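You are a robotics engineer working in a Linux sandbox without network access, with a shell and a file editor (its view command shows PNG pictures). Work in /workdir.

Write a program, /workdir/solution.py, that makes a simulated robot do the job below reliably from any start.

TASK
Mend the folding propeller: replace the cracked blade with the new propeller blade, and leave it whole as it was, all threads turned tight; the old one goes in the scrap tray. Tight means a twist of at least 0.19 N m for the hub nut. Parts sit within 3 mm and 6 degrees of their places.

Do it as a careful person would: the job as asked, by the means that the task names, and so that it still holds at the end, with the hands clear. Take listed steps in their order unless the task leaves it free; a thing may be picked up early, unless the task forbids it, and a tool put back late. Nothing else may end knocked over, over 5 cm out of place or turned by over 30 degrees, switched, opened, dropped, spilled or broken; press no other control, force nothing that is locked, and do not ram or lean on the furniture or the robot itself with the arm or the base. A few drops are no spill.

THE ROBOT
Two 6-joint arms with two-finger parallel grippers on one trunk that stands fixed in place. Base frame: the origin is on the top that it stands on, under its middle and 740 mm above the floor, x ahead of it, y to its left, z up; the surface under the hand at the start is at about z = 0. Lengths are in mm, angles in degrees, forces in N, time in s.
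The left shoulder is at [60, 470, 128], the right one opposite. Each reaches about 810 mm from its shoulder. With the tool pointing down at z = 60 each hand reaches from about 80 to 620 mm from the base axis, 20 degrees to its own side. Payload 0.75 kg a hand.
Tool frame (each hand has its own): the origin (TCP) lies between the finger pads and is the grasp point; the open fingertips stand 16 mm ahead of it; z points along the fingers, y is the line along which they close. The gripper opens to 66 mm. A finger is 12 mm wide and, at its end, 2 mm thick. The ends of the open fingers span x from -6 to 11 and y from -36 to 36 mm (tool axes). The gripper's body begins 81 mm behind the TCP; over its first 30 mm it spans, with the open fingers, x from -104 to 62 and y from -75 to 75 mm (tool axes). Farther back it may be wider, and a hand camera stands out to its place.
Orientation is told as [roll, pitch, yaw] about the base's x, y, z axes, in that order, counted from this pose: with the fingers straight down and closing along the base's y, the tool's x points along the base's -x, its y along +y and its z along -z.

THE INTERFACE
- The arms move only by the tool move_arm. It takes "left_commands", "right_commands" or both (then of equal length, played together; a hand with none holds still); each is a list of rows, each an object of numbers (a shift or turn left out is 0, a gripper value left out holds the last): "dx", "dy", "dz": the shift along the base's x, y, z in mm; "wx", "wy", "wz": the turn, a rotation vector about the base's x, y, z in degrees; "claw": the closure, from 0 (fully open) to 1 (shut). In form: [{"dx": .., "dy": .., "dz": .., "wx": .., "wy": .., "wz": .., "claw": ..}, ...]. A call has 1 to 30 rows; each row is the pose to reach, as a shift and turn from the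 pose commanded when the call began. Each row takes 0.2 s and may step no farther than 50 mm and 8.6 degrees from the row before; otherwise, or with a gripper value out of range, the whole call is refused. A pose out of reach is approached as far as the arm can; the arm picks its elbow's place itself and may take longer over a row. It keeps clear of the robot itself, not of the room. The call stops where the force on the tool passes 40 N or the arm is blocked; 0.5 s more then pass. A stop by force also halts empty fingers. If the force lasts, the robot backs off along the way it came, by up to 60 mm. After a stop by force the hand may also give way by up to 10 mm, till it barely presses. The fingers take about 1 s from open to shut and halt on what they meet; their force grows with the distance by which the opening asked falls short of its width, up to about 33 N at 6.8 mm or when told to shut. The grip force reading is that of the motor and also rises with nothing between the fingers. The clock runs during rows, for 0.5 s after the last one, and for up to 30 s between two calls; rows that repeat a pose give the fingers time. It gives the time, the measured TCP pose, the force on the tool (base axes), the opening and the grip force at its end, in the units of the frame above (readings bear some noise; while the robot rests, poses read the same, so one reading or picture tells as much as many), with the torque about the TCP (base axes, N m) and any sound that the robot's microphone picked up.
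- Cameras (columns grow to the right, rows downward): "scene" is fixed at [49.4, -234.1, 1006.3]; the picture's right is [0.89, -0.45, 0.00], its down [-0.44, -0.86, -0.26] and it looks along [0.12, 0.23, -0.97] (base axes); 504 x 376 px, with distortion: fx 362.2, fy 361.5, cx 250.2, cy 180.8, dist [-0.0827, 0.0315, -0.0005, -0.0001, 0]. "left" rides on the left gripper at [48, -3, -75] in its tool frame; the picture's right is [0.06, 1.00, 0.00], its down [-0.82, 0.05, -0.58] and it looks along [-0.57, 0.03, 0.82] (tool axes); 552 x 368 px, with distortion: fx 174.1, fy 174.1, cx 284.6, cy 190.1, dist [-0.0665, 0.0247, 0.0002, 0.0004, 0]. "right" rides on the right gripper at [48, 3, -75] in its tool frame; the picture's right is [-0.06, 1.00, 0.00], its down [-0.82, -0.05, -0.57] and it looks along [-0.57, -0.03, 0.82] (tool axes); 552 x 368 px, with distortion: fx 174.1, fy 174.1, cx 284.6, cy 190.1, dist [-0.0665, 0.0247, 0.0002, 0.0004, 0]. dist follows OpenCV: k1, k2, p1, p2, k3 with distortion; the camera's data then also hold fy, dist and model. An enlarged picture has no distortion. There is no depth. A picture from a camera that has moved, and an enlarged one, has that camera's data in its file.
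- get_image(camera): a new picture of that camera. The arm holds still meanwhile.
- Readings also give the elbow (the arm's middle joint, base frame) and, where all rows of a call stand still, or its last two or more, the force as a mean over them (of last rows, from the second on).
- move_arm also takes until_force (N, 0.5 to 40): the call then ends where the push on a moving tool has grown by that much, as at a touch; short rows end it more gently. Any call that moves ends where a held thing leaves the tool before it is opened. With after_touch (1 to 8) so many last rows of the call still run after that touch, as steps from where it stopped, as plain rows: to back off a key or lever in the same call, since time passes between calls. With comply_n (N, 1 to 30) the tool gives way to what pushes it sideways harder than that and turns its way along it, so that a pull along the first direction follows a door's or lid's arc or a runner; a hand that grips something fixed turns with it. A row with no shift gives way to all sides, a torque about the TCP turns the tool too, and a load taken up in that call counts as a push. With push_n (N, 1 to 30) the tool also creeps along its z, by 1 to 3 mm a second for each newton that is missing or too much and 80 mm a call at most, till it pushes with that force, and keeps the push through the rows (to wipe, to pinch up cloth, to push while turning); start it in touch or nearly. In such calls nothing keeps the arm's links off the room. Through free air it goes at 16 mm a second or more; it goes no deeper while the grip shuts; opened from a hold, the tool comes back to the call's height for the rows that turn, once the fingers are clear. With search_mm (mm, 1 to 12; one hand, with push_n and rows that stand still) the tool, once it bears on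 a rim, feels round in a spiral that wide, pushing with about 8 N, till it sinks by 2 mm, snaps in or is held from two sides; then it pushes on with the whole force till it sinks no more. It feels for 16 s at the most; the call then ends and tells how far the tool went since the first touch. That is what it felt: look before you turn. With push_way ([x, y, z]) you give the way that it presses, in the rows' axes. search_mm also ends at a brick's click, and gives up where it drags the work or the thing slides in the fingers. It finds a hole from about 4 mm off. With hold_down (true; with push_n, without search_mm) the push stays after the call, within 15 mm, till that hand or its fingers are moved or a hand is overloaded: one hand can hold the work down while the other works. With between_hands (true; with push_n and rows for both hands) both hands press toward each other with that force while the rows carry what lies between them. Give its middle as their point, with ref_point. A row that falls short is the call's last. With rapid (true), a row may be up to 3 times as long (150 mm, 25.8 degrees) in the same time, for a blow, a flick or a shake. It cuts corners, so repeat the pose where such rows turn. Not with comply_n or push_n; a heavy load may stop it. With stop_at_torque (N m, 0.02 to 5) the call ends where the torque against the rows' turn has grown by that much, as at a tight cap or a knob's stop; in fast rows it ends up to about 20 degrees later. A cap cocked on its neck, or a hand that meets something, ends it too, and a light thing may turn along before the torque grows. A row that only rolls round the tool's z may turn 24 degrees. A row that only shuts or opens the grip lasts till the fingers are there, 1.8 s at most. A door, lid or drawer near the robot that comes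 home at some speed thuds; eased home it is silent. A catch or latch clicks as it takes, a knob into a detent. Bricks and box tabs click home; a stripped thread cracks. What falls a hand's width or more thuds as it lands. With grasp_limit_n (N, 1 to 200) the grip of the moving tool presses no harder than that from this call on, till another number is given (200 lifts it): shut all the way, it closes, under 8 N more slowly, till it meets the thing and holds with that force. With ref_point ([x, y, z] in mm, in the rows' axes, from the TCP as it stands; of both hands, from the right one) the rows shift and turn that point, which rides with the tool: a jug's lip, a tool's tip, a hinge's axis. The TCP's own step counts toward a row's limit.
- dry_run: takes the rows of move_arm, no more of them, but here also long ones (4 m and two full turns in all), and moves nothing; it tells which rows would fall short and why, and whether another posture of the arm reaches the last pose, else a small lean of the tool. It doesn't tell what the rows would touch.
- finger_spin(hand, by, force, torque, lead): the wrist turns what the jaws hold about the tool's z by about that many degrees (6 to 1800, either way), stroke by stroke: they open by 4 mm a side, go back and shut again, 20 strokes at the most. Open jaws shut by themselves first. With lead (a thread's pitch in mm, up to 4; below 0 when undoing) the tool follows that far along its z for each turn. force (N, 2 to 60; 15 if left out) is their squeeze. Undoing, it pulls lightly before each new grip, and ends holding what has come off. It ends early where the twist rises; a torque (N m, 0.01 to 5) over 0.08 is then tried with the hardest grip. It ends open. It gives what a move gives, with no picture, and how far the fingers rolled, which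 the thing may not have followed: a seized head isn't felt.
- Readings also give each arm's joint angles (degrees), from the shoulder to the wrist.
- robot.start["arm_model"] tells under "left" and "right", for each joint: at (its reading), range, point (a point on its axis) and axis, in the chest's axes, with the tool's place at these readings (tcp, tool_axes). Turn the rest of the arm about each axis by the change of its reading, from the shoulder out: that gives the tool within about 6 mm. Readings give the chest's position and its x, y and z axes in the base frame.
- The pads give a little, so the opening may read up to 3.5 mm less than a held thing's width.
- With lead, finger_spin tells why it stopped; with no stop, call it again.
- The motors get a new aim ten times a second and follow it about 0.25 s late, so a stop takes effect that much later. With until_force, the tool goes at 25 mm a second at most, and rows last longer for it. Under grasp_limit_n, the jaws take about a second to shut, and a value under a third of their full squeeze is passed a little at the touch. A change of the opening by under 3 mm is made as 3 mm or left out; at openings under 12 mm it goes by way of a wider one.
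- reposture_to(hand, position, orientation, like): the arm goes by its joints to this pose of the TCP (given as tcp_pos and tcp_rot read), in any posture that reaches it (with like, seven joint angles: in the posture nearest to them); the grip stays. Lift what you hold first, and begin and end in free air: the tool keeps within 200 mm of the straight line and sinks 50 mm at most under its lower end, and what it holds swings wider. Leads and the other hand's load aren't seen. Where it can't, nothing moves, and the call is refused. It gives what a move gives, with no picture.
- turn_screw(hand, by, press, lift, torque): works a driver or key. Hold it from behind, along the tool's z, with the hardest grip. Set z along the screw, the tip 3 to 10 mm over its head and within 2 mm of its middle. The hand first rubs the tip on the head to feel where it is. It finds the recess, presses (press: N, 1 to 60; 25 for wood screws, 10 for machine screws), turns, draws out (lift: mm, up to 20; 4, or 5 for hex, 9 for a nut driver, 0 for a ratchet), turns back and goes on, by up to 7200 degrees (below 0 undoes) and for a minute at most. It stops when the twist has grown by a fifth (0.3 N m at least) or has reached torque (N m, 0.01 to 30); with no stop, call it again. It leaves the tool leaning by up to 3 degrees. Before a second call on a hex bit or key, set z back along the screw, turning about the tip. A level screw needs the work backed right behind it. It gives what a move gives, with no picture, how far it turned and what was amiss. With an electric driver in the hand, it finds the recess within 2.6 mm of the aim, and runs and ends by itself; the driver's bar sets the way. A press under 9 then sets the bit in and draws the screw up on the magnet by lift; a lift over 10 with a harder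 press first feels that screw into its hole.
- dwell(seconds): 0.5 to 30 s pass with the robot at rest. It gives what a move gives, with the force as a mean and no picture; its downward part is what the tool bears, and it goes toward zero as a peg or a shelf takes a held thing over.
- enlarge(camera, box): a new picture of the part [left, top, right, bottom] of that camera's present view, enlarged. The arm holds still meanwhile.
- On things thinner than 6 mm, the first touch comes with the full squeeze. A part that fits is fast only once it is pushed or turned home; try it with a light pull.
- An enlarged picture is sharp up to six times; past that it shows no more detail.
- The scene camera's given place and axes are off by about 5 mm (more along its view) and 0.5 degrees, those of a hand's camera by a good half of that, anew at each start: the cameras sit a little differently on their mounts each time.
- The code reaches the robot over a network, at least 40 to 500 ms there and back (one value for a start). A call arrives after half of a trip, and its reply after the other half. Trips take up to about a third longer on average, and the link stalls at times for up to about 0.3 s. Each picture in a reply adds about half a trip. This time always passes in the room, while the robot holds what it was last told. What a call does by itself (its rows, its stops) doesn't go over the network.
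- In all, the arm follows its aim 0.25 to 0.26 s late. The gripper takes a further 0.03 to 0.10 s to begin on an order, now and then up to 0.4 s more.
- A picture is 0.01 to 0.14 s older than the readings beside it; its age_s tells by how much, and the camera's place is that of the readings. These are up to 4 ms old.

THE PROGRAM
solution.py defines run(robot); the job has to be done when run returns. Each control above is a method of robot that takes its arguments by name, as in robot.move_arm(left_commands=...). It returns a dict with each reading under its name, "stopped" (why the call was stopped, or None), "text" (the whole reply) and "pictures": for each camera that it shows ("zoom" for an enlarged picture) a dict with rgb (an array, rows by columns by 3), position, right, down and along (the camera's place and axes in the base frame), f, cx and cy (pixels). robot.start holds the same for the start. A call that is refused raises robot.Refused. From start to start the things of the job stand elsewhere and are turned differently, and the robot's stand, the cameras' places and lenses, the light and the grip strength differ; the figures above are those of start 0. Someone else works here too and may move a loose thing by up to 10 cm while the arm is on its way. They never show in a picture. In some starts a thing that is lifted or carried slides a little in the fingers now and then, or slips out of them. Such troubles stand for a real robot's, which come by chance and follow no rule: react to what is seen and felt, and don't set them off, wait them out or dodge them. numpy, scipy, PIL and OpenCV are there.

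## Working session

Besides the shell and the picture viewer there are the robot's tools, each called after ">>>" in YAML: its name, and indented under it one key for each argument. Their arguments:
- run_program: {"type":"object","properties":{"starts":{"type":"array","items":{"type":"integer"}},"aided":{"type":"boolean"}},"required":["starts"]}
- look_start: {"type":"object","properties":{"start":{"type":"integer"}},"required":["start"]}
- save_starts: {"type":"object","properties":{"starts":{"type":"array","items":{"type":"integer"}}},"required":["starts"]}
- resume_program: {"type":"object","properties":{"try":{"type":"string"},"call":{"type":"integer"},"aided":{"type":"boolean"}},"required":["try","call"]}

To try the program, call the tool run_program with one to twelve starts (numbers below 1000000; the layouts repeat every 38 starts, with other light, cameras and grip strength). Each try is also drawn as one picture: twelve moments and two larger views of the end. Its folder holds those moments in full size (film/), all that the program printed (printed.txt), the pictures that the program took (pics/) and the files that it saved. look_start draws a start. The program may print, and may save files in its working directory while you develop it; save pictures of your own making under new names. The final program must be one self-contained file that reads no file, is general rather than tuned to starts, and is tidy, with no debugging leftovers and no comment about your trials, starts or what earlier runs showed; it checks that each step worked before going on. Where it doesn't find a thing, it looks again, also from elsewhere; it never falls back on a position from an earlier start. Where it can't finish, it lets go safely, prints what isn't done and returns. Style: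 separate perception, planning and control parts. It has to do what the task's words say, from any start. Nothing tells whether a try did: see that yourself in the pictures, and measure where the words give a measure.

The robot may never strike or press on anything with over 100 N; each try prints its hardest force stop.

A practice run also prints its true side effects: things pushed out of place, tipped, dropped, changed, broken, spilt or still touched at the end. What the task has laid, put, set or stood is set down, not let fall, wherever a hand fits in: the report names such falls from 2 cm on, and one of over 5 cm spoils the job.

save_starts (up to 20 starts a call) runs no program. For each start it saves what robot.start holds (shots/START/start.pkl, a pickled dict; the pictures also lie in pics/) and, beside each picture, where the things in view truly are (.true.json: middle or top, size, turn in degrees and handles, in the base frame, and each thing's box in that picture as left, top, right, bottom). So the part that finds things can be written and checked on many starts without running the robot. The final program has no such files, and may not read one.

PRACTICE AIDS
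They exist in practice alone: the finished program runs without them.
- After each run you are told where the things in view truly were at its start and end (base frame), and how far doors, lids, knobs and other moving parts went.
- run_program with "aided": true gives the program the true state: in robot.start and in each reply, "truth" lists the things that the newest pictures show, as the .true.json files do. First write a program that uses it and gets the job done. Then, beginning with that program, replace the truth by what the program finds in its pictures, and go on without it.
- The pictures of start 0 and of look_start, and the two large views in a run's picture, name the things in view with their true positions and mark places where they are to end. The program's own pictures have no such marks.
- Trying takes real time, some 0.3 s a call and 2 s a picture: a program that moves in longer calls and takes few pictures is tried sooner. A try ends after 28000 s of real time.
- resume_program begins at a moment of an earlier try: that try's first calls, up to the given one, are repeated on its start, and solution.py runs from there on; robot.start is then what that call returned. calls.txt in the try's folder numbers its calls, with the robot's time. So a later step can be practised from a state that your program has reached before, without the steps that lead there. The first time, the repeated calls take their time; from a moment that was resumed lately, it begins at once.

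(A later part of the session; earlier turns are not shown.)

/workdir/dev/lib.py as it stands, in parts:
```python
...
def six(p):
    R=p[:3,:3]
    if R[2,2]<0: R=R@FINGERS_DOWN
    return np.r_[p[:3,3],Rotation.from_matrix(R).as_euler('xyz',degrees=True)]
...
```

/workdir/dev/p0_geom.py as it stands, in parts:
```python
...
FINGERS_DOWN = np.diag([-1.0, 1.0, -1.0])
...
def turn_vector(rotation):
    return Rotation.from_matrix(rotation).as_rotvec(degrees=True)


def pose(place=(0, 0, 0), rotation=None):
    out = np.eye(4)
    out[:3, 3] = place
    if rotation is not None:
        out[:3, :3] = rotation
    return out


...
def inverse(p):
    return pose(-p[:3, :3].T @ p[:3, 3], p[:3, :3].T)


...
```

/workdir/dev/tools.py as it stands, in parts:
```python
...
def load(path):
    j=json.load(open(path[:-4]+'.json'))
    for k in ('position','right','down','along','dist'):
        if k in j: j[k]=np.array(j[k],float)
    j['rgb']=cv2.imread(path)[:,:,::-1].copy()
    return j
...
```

```bash
cd /workdir; cat > dev/k4.py <<'E'
exec(open('/workdir/dev/lib.py').read())
for D in sys.argv[1:]:
  R=pickle.load(open(f'runs/{D}/rec.pkl','rb')); last=R[0][2]; prev=None
  for i,(n,kw,r) in enumerate(R[:200]):
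    if 'left_tcp_pos' in r: last=r
    for side in ('left','right'):
        p=r['pictures'].get(side)
        if p is None: continue
        rp=pose(last[side+'_tcp_pos'],Rotation.from_euler('xyz',last[side+'_tcp_rot'],degrees=True).as_matrix()@FINGERS_DOWN)
        cam=pose(p['position'],np.column_stack([p['right'],p['down'],p['along']])); m=inverse(rp)@cam
        print(D,i,n,'after',prev,side,m[:3,3],turn_vector(m[:3,:3]),[k for k in r if 'tcp_pos' in k],p.get('age_s'),six(rp))
    prev=n
E
python3 dev/k4.py 018_start8 | head -40; python3 dev/k4.py 018_start3 | head -20
```

```text
018_start8 0 start after None left [ 47.67  -1.   -76.19] [-28.05 -26.44  83.74] ['left_tcp_pos', 'right_tcp_pos'] 0.026 [385.9 390.  249.2   0.    0.5   0. ]
018_start8 0 start after None right [ 47.09   3.11 -75.31] [-26.91 -28.57  90.25] ['left_tcp_pos', 'right_tcp_pos'] 0.055 [ 396.  -470.1  204.9    0.1    0.6    0.1]
018_start8 8 get_image after dwell left [ 47.67  -0.63 -75.94] [-28.12 -26.46  83.7 ] [] 0.028 [323.6 470.4 273.3   0.2  -0.4   0. ]
018_start8 9 get_image after get_image right [ 46.81   3.35 -75.4 ] [-26.86 -28.58  90.25] [] 0.03 [ 326.2 -470.9  275.4   -0.1   -0.6    0.1]
018_start8 13 get_image after move_arm left [ 49.26  -2.97 -76.05] [-28.15 -26.44  83.67] [] 0.035 [197.3 152.4 230.4   0.   -0.4 -90.2]
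018_start8 16 get_image after move_arm right [ 47.53   2.21 -75.31] [-26.81 -28.55  90.24] [] 0.044 [125.2 -66.9 184.6   0.3   0.1  89.9]
018_start8 22 get_image after move_arm left [ 49.33  -2.93 -76.31] [-28.08 -26.44  83.71] [] 0.046 [122.2  69.7 185.7  -0.1   0.1 -90. ]
018_start8 28 get_image after move_arm left [ 49.5   -3.1  -76.34] [-28.07 -26.53  83.69] [] 0.049 [106.2  -6.5 133.1   2.9  -0.1 -92.6]
018_start8 30 get_image after move_arm left [ 49.51  -3.03 -75.9 ] [-28.14 -26.45  83.71] [] 0.029 [111.   -8.7 114.9   2.9  -0.4 -92.7]
018_start8 43 get_image after move_arm left [ 49.46  -2.95 -76.46] [-28.16 -26.48  83.65] [] 0.027 [113.2  -6.  116.6   2.9   0.1 -92.8]
018_start8 46 get_image after move_arm left [ 49.49  -3.03 -75.84] [-28.12 -26.46  83.7 ] [] 0.048 [211.5 175.1  55.3   2.6   0.2 -93.1]
018_start8 55 get_image after move_arm left [ 49.59  -2.93 -76.02] [-28.05 -26.44  83.71] [] 0.043 [113.   -4.2 108.    2.7   0.  -92.2]
018_start8 58 get_image after move_arm left [ 49.6   -2.88 -76.26] [-28.05 -26.47  83.67] [] 0.034 [112.6  -3.2  79.7   2.6   0.4 -92.6]
018_start8 65 get_image after move_arm left [ 49.72  -2.45 -76.24] [-27.9  -26.55  84.18] [] 0.036 [111.7  -2.8  82.5   2.8  -0.6 -92. ]
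018_start8 70 get_image after move_arm left [ 49.68  -2.74 -76.17] [-28.01 -26.64  84.09] [] 0.026 [111.2  -4.1  81.2   2.8  -0.4 -92. ]
018_start8 76 get_image after move_arm left [ 49.66  -2.54 -76.19] [-27.96 -26.58  84.11] [] 0.054 [111.3  -3.7  82.1   2.8  -0.2 -91.9]
018_start8 82 get_image after move_arm left [ 49.73  -2.53 -76.08] [-28.04 -26.62  84.11] [] 0.043 [111.2  -3.3  82.2   2.7  -0.2 -92.3]
018_start8 87 get_image after move_arm left [ 49.48  -2.53 -76.  ] [-28.06 -26.6   84.14] [] 0.044 [111.9  -2.8  83.6   2.8  -0.1 -92. ]
018_start8 93 get_image after move_arm left [ 49.36  -2.92 -76.41] [-28.01 -26.6   84.13] [] 0.041 [111.3  -2.4  83.7   2.7  -0.1 -92.1]
018_start8 99 get_image after move_arm left [ 49.52  -2.85 -76.29] [-27.94 -26.63  84.18] [] 0.049 [111.1  -3.8  87.4   2.8  -0.3 -91.8]
018_start8 105 get_image after move_arm left [ 49.48  -2.62 -76.41] [-27.99 -26.61  84.15] [] 0.048 [111.5  -3.3  88.    2.8  -0.1 -91.9]
018_start8 110 get_image after move_arm left [ 49.29  -2.41 -76.33] [-28.04 -26.55  84.11] [] 0.055 [112.2  -5.5  88.5   2.9  -0.7 -91.9]
018_start8 115 get_image after move_arm left [ 49.47  -3.1  -76.18] [-28.11 -26.5   83.63] [] 0.03 [111.5  -6.4 109.8   3.2  -0.9 -92.2]
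018_start8 118 get_image after move_arm left [ 49.57  -3.19 -75.22] [-28.1  -26.46  83.72] [] 0.04 [274.9 231.5  46.8   3.   -0.4 -93.1]
018_start8 127 get_image after move_arm left [ 49.55  -2.71 -76.14] [-28.08 -26.54  83.68] [] 0.051 [109.4  -5.9 132.4   3.1  -0.1 -92.1]
018_start8 129 get_image after move_arm left [ 49.4   -3.06 -76.11] [-28.05 -26.54  83.71] [] 0.037 [113.   -6.6  97.    2.4   0.1 -92.6]
018_start8 138 get_image after move_arm left [ 49.45  -3.23 -76.42] [-28.1  -26.5   83.68] [] 0.051 [113.2  -6.6 105.6   2.9  -0.3 -92.4]
018_start8 141 get_image after move_arm left [ 49.41  -3.37 -76.13] [-28.08 -26.49  83.7 ] [] 0.024 [ 27.8 155.2  43.3   2.5  -1.6 -93.2]
018_start8 152 get_image after move_arm left [ 49.48  -3.2  -76.41] [-28.05 -26.45  83.68] [] 0.026 [110.5 -48.8 133.2   2.8  -0.3 -92.1]
018_start8 154 get_image after move_arm left [ 49.33  -3.07 -76.  ] [-28.01 -26.5   83.72] [] 0.025 [113.1 -48.9  86.4   2.7   0.5 -92.4]
018_start8 163 get_image after move_arm left [ 49.54  -3.05 -76.23] [-28.13 -26.53  83.64] [] 0.046 [113.5 -50.   80.7   2.6  -0.7 -92.5]
018_start8 166 get_image after move_arm left [ 49.65  -2.57 -76.26] [-28.09 -26.52  83.7 ] [] 0.028 [204.3  40.9 135.6   2.1  -0.7 -78.9]
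018_start8 168 get_image after move_arm left [ 49.25  -2.52 -75.48] [-28.02 -26.47  83.71] [] 0.032 [217.4  58.5  47.2   2.   -0.4 -79.9]
018_start8 179 get_image after move_arm left [ 49.43  -3.18 -76.37] [-28.08 -26.42  83.74] [] 0.054 [ 62.5 288.2 140.4   2.7  -1.4 -92.2]
018_start8 182 get_image after move_arm left [ 47.37  -0.63 -75.94] [-28.   -26.49  83.71] [] 0.055 [ 46.3 285.2 105.5  -1.7  -2.6  14.8]
018_start8 185 get_image after move_arm left [ 47.15  -0.94 -76.09] [-28.1  -26.49  83.62] [] 0.048 [ 48.3 280.9  69.2  -1.1  -2.   13.6]
018_start8 195 get_image after move_arm left [ 47.25  -1.06 -76.5 ] [-28.01 -26.47  83.72] [] 0.041 [ 50.8 282.1  64.1  -2.3  -1.4  14.2]
018_start8 198 get_image after move_arm left [ 49.43  -3.06 -75.85] [-28.08 -26.47  83.79] [] 0.028 [113.1 -50.4 110.2   2.7   0.8 -92.4]
018_start3 0 start after None left [ 45.66  -2.37 -76.02] [-27.95 -26.53  83.64] ['left_tcp_pos', 'right_tcp_pos'] 0.036 [342.5 240.4 248.8   0.4   0.5   0. ]
018_start3 0 start after None right [ 47.2    1.98 -75.38] [-26.77 -28.61  90.17] ['left_tcp_pos', 'right_tcp_pos'] 0.024 [288.3 -33.3 246.4  -0.7   0.3  -0. ]
018_start3 8 get_image after dwell left [ 45.44  -2.49 -76.25] [-28.   -26.55  83.56] [] 0.024 [327.5 471.  274.4   0.1  -0.8   0.1]
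018_start3 9 get_image after get_image right [ 47.46   2.3  -75.28] [-26.85 -28.63  90.17] [] 0.038 [ 328.8 -470.2  270.6    0.1   -0.1    0.2]
018_start3 13 get_image after move_arm right [ 48.41   2.85 -75.54] [-26.75 -28.53  90.25] [] 0.023 [219.3  -9.4 182.5  -0.2   0.2  89.3]
018_start3 19 get_image after move_arm left [ 48.09  -1.04 -76.1 ] [-28.2  -26.53  83.55] [] 0.013 [219.2 127.8 185.7   0.1   0.  -90.8]
018_start3 25 get_image after move_arm left [ 47.69  -0.72 -76.04] [-28.18 -26.43  83.68] [] 0.019 [218.9  49.6 131.5   3.2   1.5 -90.2]
018_start3 27 get_image after move_arm left [ 47.82  -0.86 -76.09] [-28.18 -26.46  83.62] [] 0.019 [220.4  42.  120.4   3.3   1.2 -89.8]
018_start3 39 get_image after move_arm left [ 47.9   -0.96 -76.02] [-28.22 -26.46  83.62] [] 0.03 [219.2  46.3 113.2   2.9   1.5 -90. ]
018_start3 42 get_image after move_arm left [ 47.98  -0.7  -75.76] [-28.1  -26.43  83.61] [] 0.04 [126.3  48.5  49.2   2.8   0.8 -91.1]
018_start3 51 get_image after move_arm left [ 48.36  -1.04 -74.91] [-28.16 -26.47  83.58] [] 0.024 [220.6  49.9 110.7   3.4   1.8 -90.1]
018_start3 54 get_image after move_arm left [ 47.95  -0.85 -76.08] [-28.18 -26.53  83.61] [] 0.039 [218.7  49.6  79.5   3.2   2.2 -90. ]
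018_start3 60 get_image after move_arm left [ 47.76  -0.9  -75.77] [-28.17 -26.63  84.02] [] 0.029 [219.9  49.5  82.5   3.3   1.6 -89.7]
018_start3 65 get_image after move_arm left [ 48.    -0.79 -75.98] [-28.06 -26.62  84.17] [] 0.031 [219.5  49.7  83.2   3.3   1.7 -89.7]
018_start3 71 get_image after move_arm left [ 48.04  -0.65 -75.88] [-28.12 -26.57  84.04] [] 0.046 [219.2  50.   84.6   3.2   1.8 -89.6]
018_start3 77 get_image after move_arm left [ 47.95  -0.97 -76.16] [-28.13 -26.61  83.96] [] 0.029 [219.3  50.3  84.7   3.1   2.1 -89.6]
018_start3 83 get_image after move_arm left [ 47.6   -0.62 -75.88] [-28.12 -26.65  83.94] [] 0.017 [219.8  49.6  85.5   3.3   1.7 -89.6]
018_start3 88 get_image after move_arm left [ 47.98  -0.6  -76.11] [-28.08 -26.66  84.01] [] 0.042 [219.7  50.4  86.3   3.3   1.9 -89.6]
018_start3 93 get_image after move_arm left [ 47.77  -0.5  -76.05] [-28.05 -26.59  83.9 ] [] 0.043 [219.4  49.6  87.7   3.3   1.6 -89.6]
018_start3 98 get_image after move_arm left [ 47.74  -0.47 -76.1 ] [-28.1  -26.67  83.97] [] 0.045 [219.8  49.6  88.2   3.4   1.8 -89.6]
```

```bash
cd /workdir; ls; ls dev; wc -l dev/p*.py dev/dbg.py; cat b.sh; cat dev/p0_geom.py dev/p1_vision.py
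```

```text
__pycache__
b.sh
dev
mont.py
old
pics
runs
shots
solution.py
start0
summ.py
base.py
bundle.pkl
chain.py
dbg.py
e1.py
e10.py
e11.py
e2.py
e3.py
e4.py
e5.py
e6.py
e7.py
e8.py
e9.py
j.py
k1.py
k2.py
k3.py
k4.py
l1.py
lib.py
m1.py
m10.py
m11.py
m2.py
m3.py
m4.py
m5.py
m6.py
m7.py
m8.py
m9.py
p0_geom.py
p1_vision.py
p2_shapes.py
p3_find.py
p4_arm.py
p5_plan.py
p6_skills.py
p7_job.py
pic.py
replay.py
t1.py
t2.py
tools.py
v1.py
x0.py
   98 dev/p0_geom.py
  292 dev/p1_vision.py
   99 dev/p2_shapes.py
  112 dev/p3_find.py
  257 dev/p4_arm.py
   97 dev/p5_plan.py
  301 dev/p6_skills.py
  157 dev/p7_job.py
   10 dev/pic.py
   60 dev/dbg.py
 1483 total
#!/bin/bash
cd /workdir/dev; cat p0_geom.py p1_vision.py p2_shapes.py p3_find.py p4_arm.py p5_plan.py p6_skills.py p7_job.py dbg.py "$@" > ../solution.py; python3 -m py_compile ../solution.py
import copy
from collections import namedtuple

import cv2
import numpy as np
from scipy.spatial.transform import Rotation

# ============================================================================
# Geometry. A pose is a 4 x 4 matrix; lengths are in mm, angles in degrees.
# ============================================================================

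X, Y, Z = np.eye(3)
FINGERS_DOWN = np.diag([-1.0, 1.0, -1.0])


def turn(vector):
    return Rotation.from_rotvec(np.asarray(vector, float), degrees=True).as_matrix()


def turn_vector(rotation):
    return Rotation.from_matrix(rotation).as_rotvec(degrees=True)


def pose(place=(0, 0, 0), rotation=None):
    out = np.eye(4)
    out[:3, 3] = place
    if rotation is not None:
        out[:3, :3] = rotation
    return out


def flat_pose(place, yaw=0.0):
    return pose(place, turn(yaw * Z))


def tool_pose(place, yaw=0.0):
    """The tool with its fingers straight down."""
    return pose(place, turn(yaw * Z) @ FINGERS_DOWN)


def inverse(p):
    return pose(-p[:3, :3].T @ p[:3, 3], p[:3, :3].T)


def carry(p, points):
    return np.asarray(points, float) @ p[:3, :3].T + p[:3, 3]


def shifted(p, shift):
    return pose(p[:3, 3] + shift, p[:3, :3])


def gap(goal, now):
    """Shift and turn that take one pose to the other, as six numbers."""
    return np.r_[goal[:3, 3] - now[:3, 3], turn_vector(goal[:3, :3] @ now[:3, :3].T)]


def stepped(p, step):
    return pose(p[:3, 3] + step[:3], turn(step[3:]) @ p[:3, :3])


def at_height(p, z):
    return shifted(p, (z - p[2, 3]) * Z)


def line_through(poses, shift, angle):
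    """Poses on straight lines through the given ones, no more than this shift and this angle apart."""
    line = [poses[0]]
    for last, goal in zip(poses, poses[1:]):
        step = gap(goal, last)
        count = int(np.ceil(max(norm(step[:3]) / shift, norm(step[3:]) / angle, 1e-6)))
        line += [stepped(last, step * k / count) for k in range(1, count + 1)]
    return line


def norm(vector):
    return float(np.linalg.norm(vector))


def unit(vectors):
    return vectors / np.maximum(np.linalg.norm(vectors, axis=-1, keepdims=True), 1e-9)


def wrap(angle, period=360.0):
    return (angle + period / 2) % period - period / 2


def bearing(vector):
    return float(np.degrees(np.arctan2(vector[1], vector[0])))


def yaw_of(p):
    return bearing(p[:3, 0])


def tilt_of(p):
    return float(np.degrees(np.arccos(np.clip(p[2, 2], -1, 1))))


# ============================================================================
# Perception: pictures, colours, and fitting a shape's outline to a picture
# ============================================================================

TABLE_COLOUR = np.array([122.0, 152.0, 132.0])


def ramp(value, low, high):
    return np.clip((value - low) / (high - low), 0, 1)


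def chroma(rgb):
    logs = np.log(rgb + 6.0)
    return logs[..., 0] - logs[..., 1], logs[..., 2] - logs[..., 1]


def colours(rgb):
    """How well each pixel matches each of the job's materials, from 0 to 1."""
    red, blue = chroma(rgb)
    light = rgb.max(-1)
    green = -red - blue
    bluish = ramp(blue - red, 0.45, 0.9) * ramp(blue, 0.05, 0.2)
    warm = ramp(-blue, 0.15, 0.3) * ramp(light, 60, 90)
    return {
        "table": ramp(green, 0.14, 0.24) * ramp(-red, 0.02, 0.1) * ramp(blue, 0.06, -0.02)
        * ramp(-blue, 0.5, 0.35) * ramp(light, 35, 55),
        "orange": warm * ramp(red, 0.28, 0.45) * ramp(red + blue, 0.55, 0.35),
        "wood": warm * ramp(red, 0.02, 0.1) * ramp(red, 0.45, 0.3) * ramp(-blue, 1.0, 0.75),
        "red": ramp(red, 0.45, 0.65) * ramp(red + blue, 0.35, 0.55) * ramp(light, 35, 55),
        "blue": bluish,
        "pale": ramp(np.hypot(red, blue), 0.3, 0.17) * ramp(green, 0.24, 0.14) * ramp(light, 75, 105),
        "dark": ramp(light, 100, 75) * (1 - bluish),
        "light": ramp(light, 85, 110),
    }


def balanced(rgb):
    """The picture with the camera's cast and exposure taken out, by the table top's colour."""
    rgb = rgb.astype(np.float32)
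    few = rgb[::4, ::4].reshape(-1, 3)
    red, blue = chroma(few)
    top = (red < -0.1) & (red > -0.45) & (blue < -0.03) & (blue > -0.35) & (few[:, 1] > 70)
    if top.mean() < 0.03:
        return rgb
    gain = TABLE_COLOUR / np.median(few[top], 0)
    return rgb * (gain * np.clip(gain[1], 0.8, 1.4) / gain[1]).astype(np.float32)


class View:
    """One picture and its camera. 'camera' is the best known pose of that camera."""

    def __init__(self, picture):
        axes = np.column_stack([picture["right"], picture["down"], picture["along"]])
        self.camera = pose(picture["position"], Rotation.from_matrix(axes).as_matrix())
        self.focal = np.array([picture["f"], picture.get("fy", picture["f"])], float)
        self.centre = np.array([picture["cx"], picture["cy"]], float)
        self.dist = np.array(picture.get("dist", np.zeros(5)), float)
        self.image = cv2.GaussianBlur(balanced(np.asarray(picture["rgb"])), (0, 0), 0.6)
        self.size = np.array(self.image.shape[1::-1])
        self.hidden = np.zeros(self.image.shape[:2], np.uint8)

    def pixels(self, points):
        local = carry(inverse(self.camera), points)
        xy = local[..., :2] / np.maximum(local[..., 2:], 1.0)
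        x, y = xy[..., 0], xy[..., 1]
        r2 = np.minimum(x * x + y * y, 4.0)
        k1, k2, p1, p2, k3 = self.dist
        radial = 1 + r2 * (k1 + r2 * (k2 + r2 * k3))
        bent = np.stack([x * radial + 2 * p1 * x * y + p2 * (r2 + 2 * x * x),
                         y * radial + p1 * (r2 + 2 * y * y) + 2 * p2 * x * y], -1)
        return bent * self.focal + self.centre

    def lookup(self, layer, pixels):
        flat = np.clip(pixels.reshape(-1, pixels.shape[-2], 2), -9, 9999).astype(np.float32)
        found = cv2.remap(layer, flat, None, cv2.INTER_LINEAR, borderMode=cv2.BORDER_REPLICATE)
        return found.reshape(pixels.shape[:-1] + layer.shape[2:])

    def shows(self, pixels):
        inside = np.all((pixels > 1) & (pixels < self.size - 2), -1)
        return inside & (self.lookup(self.hidden, pixels) == 0)

    def hide(self, pixels, margin=0):
        """Marks the convex patch round these pixels as covered by something nearer."""
        patch = cv2.convexHull(np.clip(pixels, -9999, 9999).round().astype(np.int32))
        cv2.fillConvexPoly(self.hidden, patch, 255)
        if margin:
            cv2.polylines(self.hidden, [patch], True, 255, int(2 * margin) + 1)

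    def within(self, frame):
        """This view with its camera told in another frame."""
        view = copy.copy(self)
        view.camera = inverse(frame) @ self.camera
        return view

    def without(self, points, margin=2.0):
        """This view with a convex body, and some millimetres round it, left out."""
        view = copy.copy(self)
        view.hidden = self.hidden.copy()
        view.hide(view.pixels(points), margin * view.scale(points.mean(0)))
        return view

    def scale(self, point):
        """Pixels to a millimetre at this point."""
        return self.focal[0] / max(carry(inverse(self.camera), point)[2], 40.0)


def ring(radius, z, centre=(0, 0), count=40):
    angle = np.arange(count) * 2 * np.pi / count
    return np.c_[centre[0] + radius * np.cos(angle), centre[1] + radius * np.sin(angle), np.full(count, z)]


def lathe(profile, centre=(0, 0)):
    return np.vstack([ring(radius, z, centre) for radius, z in profile])


def slab(length, width, heights, corner=0.0):
    arc = np.linspace(0, np.pi / 2, 6 if corner else 1)
    return np.array([(sx * (length / 2 - corner) + corner * np.cos(t),
                      sy * (width / 2 - corner) + corner * np.sin(t), z)
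                     for k, (sx, sy) in enumerate([(1, 1), (-1, 1), (-1, -1), (1, -1)])
                     for t in arc + k * np.pi / 2 for z in heights])


class Contour:
    """A line that parts one material (on its inner side) from others."""

    def __init__(self, vertices, inside, outside, step, keep=None, weight=1.0):
        self.vertices = np.asarray(vertices, float)
        self.inside, self.outside = inside.split(), outside.split()
        self.step, self.keep, self.weight = step, keep, weight
        self.place = pose()

    def at(self, place, weight=1.0):
        moved = copy.copy(self)
        moved.place, moved.weight = place @ self.place, self.weight * weight
        return moved

    def line(self, eye):
        return self.vertices

    def outline(self, eye):
        """Evenly spread points of the line as seen from eye, and its direction at each."""
        line = self.line(carry(inverse(self.place), eye))
        legs = np.diff(line, axis=0)
        ends = np.r_[0, np.cumsum(np.linalg.norm(legs, axis=1))]
        marks = np.arange(self.step / 2, ends[-1], self.step)
        leg = np.searchsorted(ends, marks, "right") - 1
        ways = unit(legs)[leg]
        points = line[leg] + ways * (marks - ends[leg])[:, None]
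        kept = self.keep(points) if self.keep else slice(None)
        return carry(self.place, points[kept]), ways[kept] @ self.place[:3, :3].T


class Solid(Contour):
    """The silhouette of a convex body."""

    def line(self, eye):
        rays = unit(self.vertices - eye)
        ahead = unit(rays.mean(0))
        for _ in range(40):
            widest = rays[np.argmin(rays @ ahead)]
            if widest @ ahead > 0.2:
                break
            ahead = unit(ahead + 0.2 * widest)
        side = unit(np.cross(ahead, X if abs(ahead[0]) < 0.8 else Y))
        flat = np.c_[rays @ side, rays @ np.cross(ahead, side)] / np.maximum(rays @ ahead, 0.01)[:, None]
        loop = cv2.convexHull((flat * 1000).astype(np.float32), returnPoints=False)[:, 0]
        return self.vertices[np.r_[loop, loop[0]]]


class Loft(Contour):
    """The silhouette of a long body, given as cross-sections along its x."""

    def line(self, eye):
        rays, (dy, dz) = self.vertices - eye, -eye[1:]
        angle = np.arctan2(dy * rays[..., 2] - dz * rays[..., 1], dy * rays[..., 1] + dz * rays[..., 2])
        k = np.arange(len(rays))
        return np.vstack([self.vertices[k, angle.argmax(1)], self.vertices[k, angle.argmin(1)][::-1]])


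def find_edges(view, contour, place, reach):
    """Looks across a contour, up to reach pixels to either side, for its change of material.

    Gives the contour's points in view, the pixels of the edges found, their normals and their weights."""
    points, ways = contour.outline(carry(inverse(place), view.camera[:3, 3]))
    at = view.pixels(carry(place, points))
    seen = view.shows(at) if len(at) else []
    if not np.any(seen):
        return np.zeros((0, 3)), np.zeros((0, 2)), np.zeros((0, 2)), np.zeros(0)
    points, at = points[seen], at[seen]
    way = unit(view.pixels(carry(place, points + 0.1 * ways[seen])) - at)
    normal = np.c_[way[:, 1], -way[:, 0]]
    steps = np.arange(-2 * round(reach) - 8, 2 * round(reach) + 9) / 2
    spots = at[:, None] + steps[None, :, None] * normal[:, None]
    rgb = sum(view.lookup(view.image, spots + k * way[:, None]) for k in (-0.8, 0, 0.8)) / 3
    kinds, shown = colours(rgb), view.shows(spots)
    inner = np.max([kinds[k] for k in contour.inside], 0) * shown
    outer = np.max([kinds[k] for k in contour.outside], 0) * shown * (1 - inner)
    slope = np.linalg.norm(np.gradient(rgb, axis=1), axis=-1)
    middle = np.arange(8, len(steps) - 8)
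    fits = (inner[:, middle - 3] + inner[:, middle - 5]) * (outer[:, middle + 3] + outer[:, middle + 5]) / 4
    best = (fits * slope[:, middle] * np.exp(-0.5 * (steps[middle] / reach) ** 2)).argmax(1)
    window = middle[best][:, None] + np.arange(-3, 4)
    peak = np.take_along_axis(slope, window, 1)
    sharp = peak[:, 3] / np.maximum(peak.max(1), 1e-6)
    weight = ramp(fits[np.arange(len(at)), best], 0.25, 0.6) * ramp(peak[:, 3], 1.5, 4) * ramp(sharp, 0.5, 0.8)
    peak = np.maximum(peak - 0.5 * peak.max(1, keepdims=True), 0) + 1e-9
    offset = (peak * steps[window]).sum(1) / peak.sum(1)
    return points, at + offset[:, None] * normal, normal, weight


Fit = namedtuple("Fit", "pose support count doubt")


def fit(views, shape, guess, spread, reach=6.0, start=None):
    """The pose near guess at which the shape's contours lie on the edges in the views.

    spread: how far the guess may be off, in three shifts and three turns. reach: how far to look, in mm.
    The result also tells the share and number of points that met an edge, and the doubt left in the pose."""
    spread = np.asarray(spread, float)
    step = np.zeros(6) if start is None else gap(start, guess)
    for stage in (1.0, 0.7, 0.45, 0.25, 0.1, 0.0, 0.0):
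        place, edges = stepped(guess, step), []
        for view in views:
            width = float(np.clip(reach * stage * view.scale(place[:3, 3]), 2.0, 30.0))
            found = [find_edges(view, contour, place, width) for contour in shape]
            trust = np.concatenate([np.full(len(f[0]), c.weight) for c, f in zip(shape, found)])
            noise = max(0.3 + view.focal[0] / 3000, width / 6)
            edges.append((view, noise, trust, *map(np.concatenate, zip(*found))))
        weight = np.concatenate([e[-1] for e in edges])
        trust = np.concatenate([e[2] for e in edges])

        def misses(trial):
            moved = stepped(guess, trial)
            return np.concatenate([((view.pixels(carry(moved, points)) - spots) * normals).sum(1) / noise
                                   for view, noise, _, points, spots, normals, _ in edges])

        for _ in range(4):
            miss = misses(step)
            slopes = np.array([(misses(step + 0.01 * axis) - miss) / 0.01 for axis in np.eye(6)]).T
            share = 0.25 * weight * trust / (1 + miss ** 2)
            stiffness = slopes.T @ (slopes * share[:, None]) + np.diag(spread ** -2.0)
            step = step - np.linalg.solve(stiffness, slopes.T @ (share * miss) + step / spread ** 2)
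    met = int(np.sum((weight > 0.3) & (np.abs(misses(step)) < 2.5)))
    return Fit(stepped(guess, step), met / max(len(weight), 1), met, np.sqrt(np.diag(np.linalg.inv(stiffness))))


def top_view(view, z, middle, radius, cell):
    """The colours on the level z round a point as maps (rows along x), and the cells' places."""
    offsets = np.arange(-round(radius / cell), round(radius / cell) + 1) * cell
    xs, ys = np.meshgrid(middle[0] + offsets, middle[1] + offsets, indexing="ij")
    points = np.stack([xs, ys, np.full_like(xs, z)], -1)
    spots = view.pixels(points)
    local = carry(inverse(view.camera), points)
    shown = view.shows(spots) & (local[..., 2] > 0.45 * np.linalg.norm(local, axis=-1))
    maps = {k: v * shown for k, v in colours(view.lookup(view.image, spots)).items()}
    return {**maps, "shown": shown}, points


def search(view, material, ground, outlines, z, middle, radius, yaws, cell=2.5, most=3):
    """The level poses, best first, at which a footprint is filled with a material and bordered by the ground.

    A part of the footprint may be out of view or behind something dark, such as an arm."""
    half = int(max(np.linalg.norm(o[:, :2], axis=1).max() for o in outlines) / cell) + 6
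    maps, points = top_view(view, z, middle, radius + half * cell, cell)
    paint, floor = (np.max([maps[k] for k in kinds.split()], 0) for kinds in (material, ground))
    clear = np.max([maps["shown"] - maps["dark"], paint, floor], 0)

    def share(layer, patch):
        patch = (patch / patch.sum()).astype(np.float32)
        met, seen = (cv2.matchTemplate(m.astype(np.float32), patch, cv2.TM_CCORR) for m in (layer, clear))
        return met / (0.3 + 0.7 * np.maximum(seen, 0.4))

    scores = []
    for yaw in yaws:
        inside = np.zeros((2 * half + 1,) * 2, np.uint8)
        for outline in outlines:
            corners = carry(flat_pose((0, 0, 0), yaw), outline)[:, 1::-1] / cell + half
            cv2.fillPoly(inside, [np.round(corners * 16).astype(np.int32)], 1, shift=4)
        scores.append(share(paint, inside) * share(floor, cv2.dilate(inside, disc(5)) - cv2.dilate(inside, disc(2))))
    scores, found = np.array(scores), []
    for _ in range(most):
        k, row, column = np.unravel_index(scores.argmax(), scores.shape)
        found.append((float(scores[k, row, column]), flat_pose(points[row + half, column + half], yaws[k])))
        near = max(half // 3, 4)
        scores[:, max(row - near, 0):row + near + 1, max(column - near, 0):column + near + 1] = -1
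    return found


def disc(radius):
    return cv2.getStructuringElement(cv2.MORPH_ELLIPSE, (2 * radius + 1,) * 2)
```

```bash
cd /workdir; cat dev/p2_shapes.py dev/p3_find.py
```

```text
# ============================================================================
# Perception: the shapes of the things. The stand's origin is on the table under
# the shaft, its y along the blades; a part's origin is under its middle (a
# blade's under its hole), with x along the part.
# ============================================================================

PIN_OFFSET, PIN_TOP, SHAFT_TOP = 26.0, 60.0, 86.0
BLADE_SEAT, BAR_SEAT, NUT_SEAT = 45.0, 53.0, 62.0
THREAD_START, THREAD_PITCH = 69.1, 1.25
REST_HEIGHT, TRAY_FLOOR, BLADE_MIDDLE = 24.0, 4.0, 77.0

BLADE_SECTIONS = [(12, 8.4, 8), (20, 8.7, 8), (28, 10.9, 6), (38, 14.2, 3), (50, 16.8, 1.4), (62, 18.2, 1.2),
                  (74, 18.9, 1), (86, 17.9, 1), (100, 16.8, 1), (115, 14.6, 1), (130, 12.6, 1), (142, 10.1, 0.8),
                  (152, 7.7, 0.6), (159, 4.8, 0.5), (163.5, 1.4, 0.5)]
WING_BODY = np.array([[(x, -half, 0), (x, half, 0), (x, half, top), (x, -half, top)]
                      for x, half, top in BLADE_SECTIONS])
ROOT_BODY = lathe([(10.45, 0), (10.45, 8)])
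BAR_BODY = slab(73.6, 24, (0, 9), 6.0)
NUT_BODY = lathe([(13, 0), (13, 14.5)])
SPINNER_BODY = lathe([(17.97, 0), (17.97, 25.5), (17.3, 29.4), (15.4, 33.4), (13.1, 37), (11, 40), (8, 42.5), (1, 46)])
TRAY_BODY = slab(230, 100, (0, 28), 6.0)
STAND_BODY = slab(80, 390, (0, 55))
BLADE_FOOTPRINT = np.vstack([WING_BODY[:, 0], WING_BODY[::-1, 1], ring(10.45, 0, count=12)[2:11]])

ANYTHING = "table pale wood red dark blue orange"


def other_than(material):
    return ANYTHING.replace(material, "")


def placed(shape, place, weight=1.0):
    return [contour.at(place, weight) for contour in shape]


WING = [Loft(WING_BODY, "orange", other_than("orange"), 2.0)]
BLADE = WING + [Solid(ROOT_BODY, "orange", other_than("orange"), 0.6, keep=lambda p: p[:, 0] < 6)]
BAR = [Solid(BAR_BODY, "blue", other_than("blue"), 1.0)]
KNURL = np.array([ring(12.15 if k % 2 else 13.05, 14.1, count=48)[k % 48] for k in range(48, -1, -1)])
NUT = [Contour(KNURL, "pale", other_than("pale"), 0.62),
       Solid(ring(4.25, 14.5), other_than("pale"), "pale", 0.7)]
SPINNER = [Solid(SPINNER_BODY, "pale", other_than("pale"), 1.0)]
TRAY = [Solid(TRAY_BODY, "red", "table pale", 3.0)]

PLATE = [Solid(slab(79.7, 300, [6.6]), "pale", "table", 3.0)]
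MOTOR = [Solid(lathe([(30.8, 28), (30.8, 36)]), "dark", "pale table", 1.5, keep=lambda p: abs(p[:, 0]) > 17)]
MOTOR += [Solid(carry(flat_pose((0, 0, 39), angle), slab(10, 6, [0]) + 21 * X), "orange", "dark", 1.2,
                keep=lambda p: abs(p[:, 0]) > 16) for angle in (15, 45, 135, 165, 195, 225, 315, 345)]

# A finger's silhouette, in the tool's frame with the jaws shut.
FINGER_EDGE = np.array([(11.8, 13.65, -4), (9.0, 1.4, 16), (9.0, 0, 16), (-1.2, 0, 16), (-8.45, 2.0, -4)])


def finger_edges(opening):
    edge = FINGER_EDGE + opening / 2 * Y
    return edge[::-1], edge * (1, -1, 1)


def blade_seat(side):
    """A blade's pose on the stand; side is +1 for the pin towards the stand's +y, else -1."""
    return flat_pose((0, side * PIN_OFFSET, BLADE_SEAT), side * 90)


class Part:
    """A loose part: how it looks, how it is gripped, and where it was last known to be.

    bodies are convex and together cover it; it is found by its footprint at the height 'sight'. It looks the
    same after a turn by 'period' (0: any turn). It slides onto a tip at the height 'mouth' of the stand."""

    def __init__(self, name, material, shape, bodies, footprint, sight, period, width, grip, mouth):
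        self.name, self.material, self.shape, self.bodies = name, material, shape, bodies
        self.footprint, self.sight, self.period = footprint, sight, period
        self.width, self.grip, self.mouth = width, np.array(grip, float), mouth
        self.points = np.vstack(bodies)
        self.seat = self.pose = None
        self.mounted = False

    def fit(self, views, guess, spread, reach):
        """Fits the part's shape to the views. A round part keeps the guess's turn about its axis."""
        if self.period:
            return fit(views, self.shape, guess, spread, reach)
        twists = (0, 5, 10) if self.shape is NUT else (0,)
        fits = [fit(views, self.shape, guess @ pose(rotation=turn(twist * Z)), [*spread[:5], 4], reach)
                for twist in twists]
        best = max(fits, key=lambda found: found.count)
        return best._replace(pose=best.pose @ pose(rotation=turn(-yaw_of(inverse(guess) @ best.pose) * Z)))


def blade(name):
    bodies = [ROOT_BODY, WING_BODY[:3].reshape(-1, 3), WING_BODY[2:].reshape(-1, 3)]
    return Part(name, "orange", BLADE, bodies, BLADE_FOOTPRINT, 3, 360, 18.0, (20.5, 0, 17.5), PIN_TOP)


def hub_parts():
    return (Part("clamp bar", "blue", BAR, [BAR_BODY], slab(74, 24, [0], 6), 8, 180, 24.0, (3, 0, 18), SHAFT_TOP),
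            Part("hub nut", "pale", NUT, [NUT_BODY], ring(12, 0), 14, 0, 25.5, (1, 0, 19.5), SHAFT_TOP),
            Part("spinner", "pale", SPINNER, [SPINNER_BODY], ring(19, 0), 24, 0, 36.0, (2.5, 0, 26), SHAFT_TOP))


# ============================================================================
# Perception: finding things
# ============================================================================

WORK_AREA = (230.0, 0.0), 480.0


def find_stand(view, seats, middle, radius, yaws):
    """The stand's rough pose, by the blades on these seats; None if they are not seen."""
    footprints = [carry(seat, BLADE_FOOTPRINT) for seat in seats]
    score, place = search(view, "orange", "pale table blue dark red", footprints, BLADE_SEAT, middle, radius, yaws,
                          most=1)[0]
    log('find stand', score, six(place))  #DBG
    return shifted(place, -BLADE_SEAT * Z) if score > 0.42 else None


def find_part(view, part, middle, radius, levels):
    """The pose of a part that lies level on one of these heights, near a point; None if it is not seen."""
    yaws = np.arange(0, part.period or 1, 4.0)
    cell = 2.5 if part.period else 1.5
    guesses = [(score, shifted(place, -part.sight * Z)) for z in levels for score, place in
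               search(view, part.material, "table wood", [part.footprint], z + part.sight, middle, radius, yaws, cell)]
    guesses.sort(key=lambda guess: -guess[0])
    log('find', part.name, [round(g[0], 2) for g in guesses])  #DBG
    guesses = [guess for score, guess in guesses[:4] if score > max(0.3, 0.75 * guesses[0][0])]
    if part.period == 360:
        guesses += [guess @ flat_pose((2 * BLADE_MIDDLE, 0, 0), 180) for guess in guesses]
    fits = [part.fit([view], guess, [8, 8, 4, 1, 1, 5], 8) for guess in guesses]
    for f in fits: log('   fit', six(f.pose), f.support, f.count)  #DBG
    fits = [found for found in fits if found.support > 0.4]
    return max(fits, key=lambda found: found.support * found.count).pose if fits else None


def find_tray(view, middle, radius):
    """The scrap tray's pose, with x along it; None if it is not seen."""
    score, place = search(view, "red", "table pale orange", [slab(228, 98, [0])], 20, middle, radius,
                          np.arange(0, 180, 4.0), cell=4.0, most=1)[0]
    log('tray', score, six(place))  #DBG
    if score < 0.35:
        return None
    found = fit([view], TRAY, shifted(place, -20 * Z), [10, 10, 4, 1, 1, 4], 12)
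    log('tray fit', six(found.pose), found.support, found.count); keep('tray', view, (TRAY, found.pose))  #DBG
    return flat_pose(found.pose[:3, 3] * (1, 1, 0), yaw_of(found.pose)) if found.support > 0.3 else None


def blemish(view, place):
    """The share of a blade's outer half that is not plain orange; None if too little of it is in view."""
    spots = np.array([(x, y, 1) for x in np.arange(70, 150, 0.5)
                      for y in np.linspace(-0.7, 0.7, 25) * np.interp(x, *np.array(BLADE_SECTIONS).T[:2])])
    pixels = view.pixels(carry(place, spots))
    rgb = view.lookup(view.image, pixels)
    kinds = colours(rgb)
    seen = view.shows(pixels) & (kinds["dark"] < 0.5)
    if seen.mean() < 0.6:
        return None
    red = chroma(rgb[seen])[0]
    return float(np.mean(red < 0.72 * np.median(red)))


class Room:
    """A map of the table: where it is bare, and where something tall may stand."""

    CELL = 5.0

    def __init__(self, views, stand, columns):
        layers, points = zip(*[top_view(view, 0, *WORK_AREA, self.CELL) for view in views])
        self.corner, self.columns = points[0][0, 0, :2], columns

        def seen(kinds):
            found = np.max([maps[kind] for maps in layers for kind in kinds.split()], 0) > 0.4
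            return cv2.morphologyEx(found.astype(np.uint8), cv2.MORPH_CLOSE, disc(1))

        on_stand = np.all(np.abs(carry(inverse(stand), points[0])[..., :2]) < STAND_BODY.max(0)[:2], -1)
        low = cv2.morphologyEx(seen("table red wood orange") | on_stand, cv2.MORPH_OPEN, disc(3))
        self.bare, self.depth = (cv2.distanceTransform(layer, cv2.DIST_L2, 5) * self.CELL
                                 for layer in (seen("table") & ~on_stand, 1 - low))

    def lookup(self, layer, points):
        cells = np.clip(np.round((points[..., :2] - self.corner) / self.CELL).astype(int), 0, len(layer) - 1)
        return layer[cells[..., 0], cells[..., 1]]

    def space(self, points):
        """How far the table is bare round each point."""
        return self.lookup(self.bare, points)

    def intrusion(self, points):
        """How deep the points reach into the robot's own columns, or over things that may be tall."""
        depth = self.lookup(self.depth, points) - 0.25 * points[..., 2]
        for middle, radius in self.columns:
            depth = np.maximum(depth, 2 * (radius - np.linalg.norm(points[..., :2] - middle[:2], axis=-1)))
        return float(max(depth.max(), 0.0))


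class Bench:
    """What is known of the table and of the things on it."""

    def __init__(self):
        self.stand = self.tray = self.room = None
        self.good, self.cracked, self.new = map(blade, ("good blade", "cracked blade", "new blade"))
        self.bar, self.nut, self.spinner = hub_parts()
        self.parts = self.good, self.cracked, self.new, self.bar, self.nut, self.spinner

    def mount(self, part, seat=None):
        part.seat = part.seat if seat is None else seat
        part.pose, part.mounted = self.stand @ part.seat, True

    def landmarks(self):
        """The stand's shape, with the parts that are on it."""
        return PLATE + MOTOR + [part.shape[0].at(part.seat, 0.25) for part in self.parts
                                if part.mounted and part.period]
```

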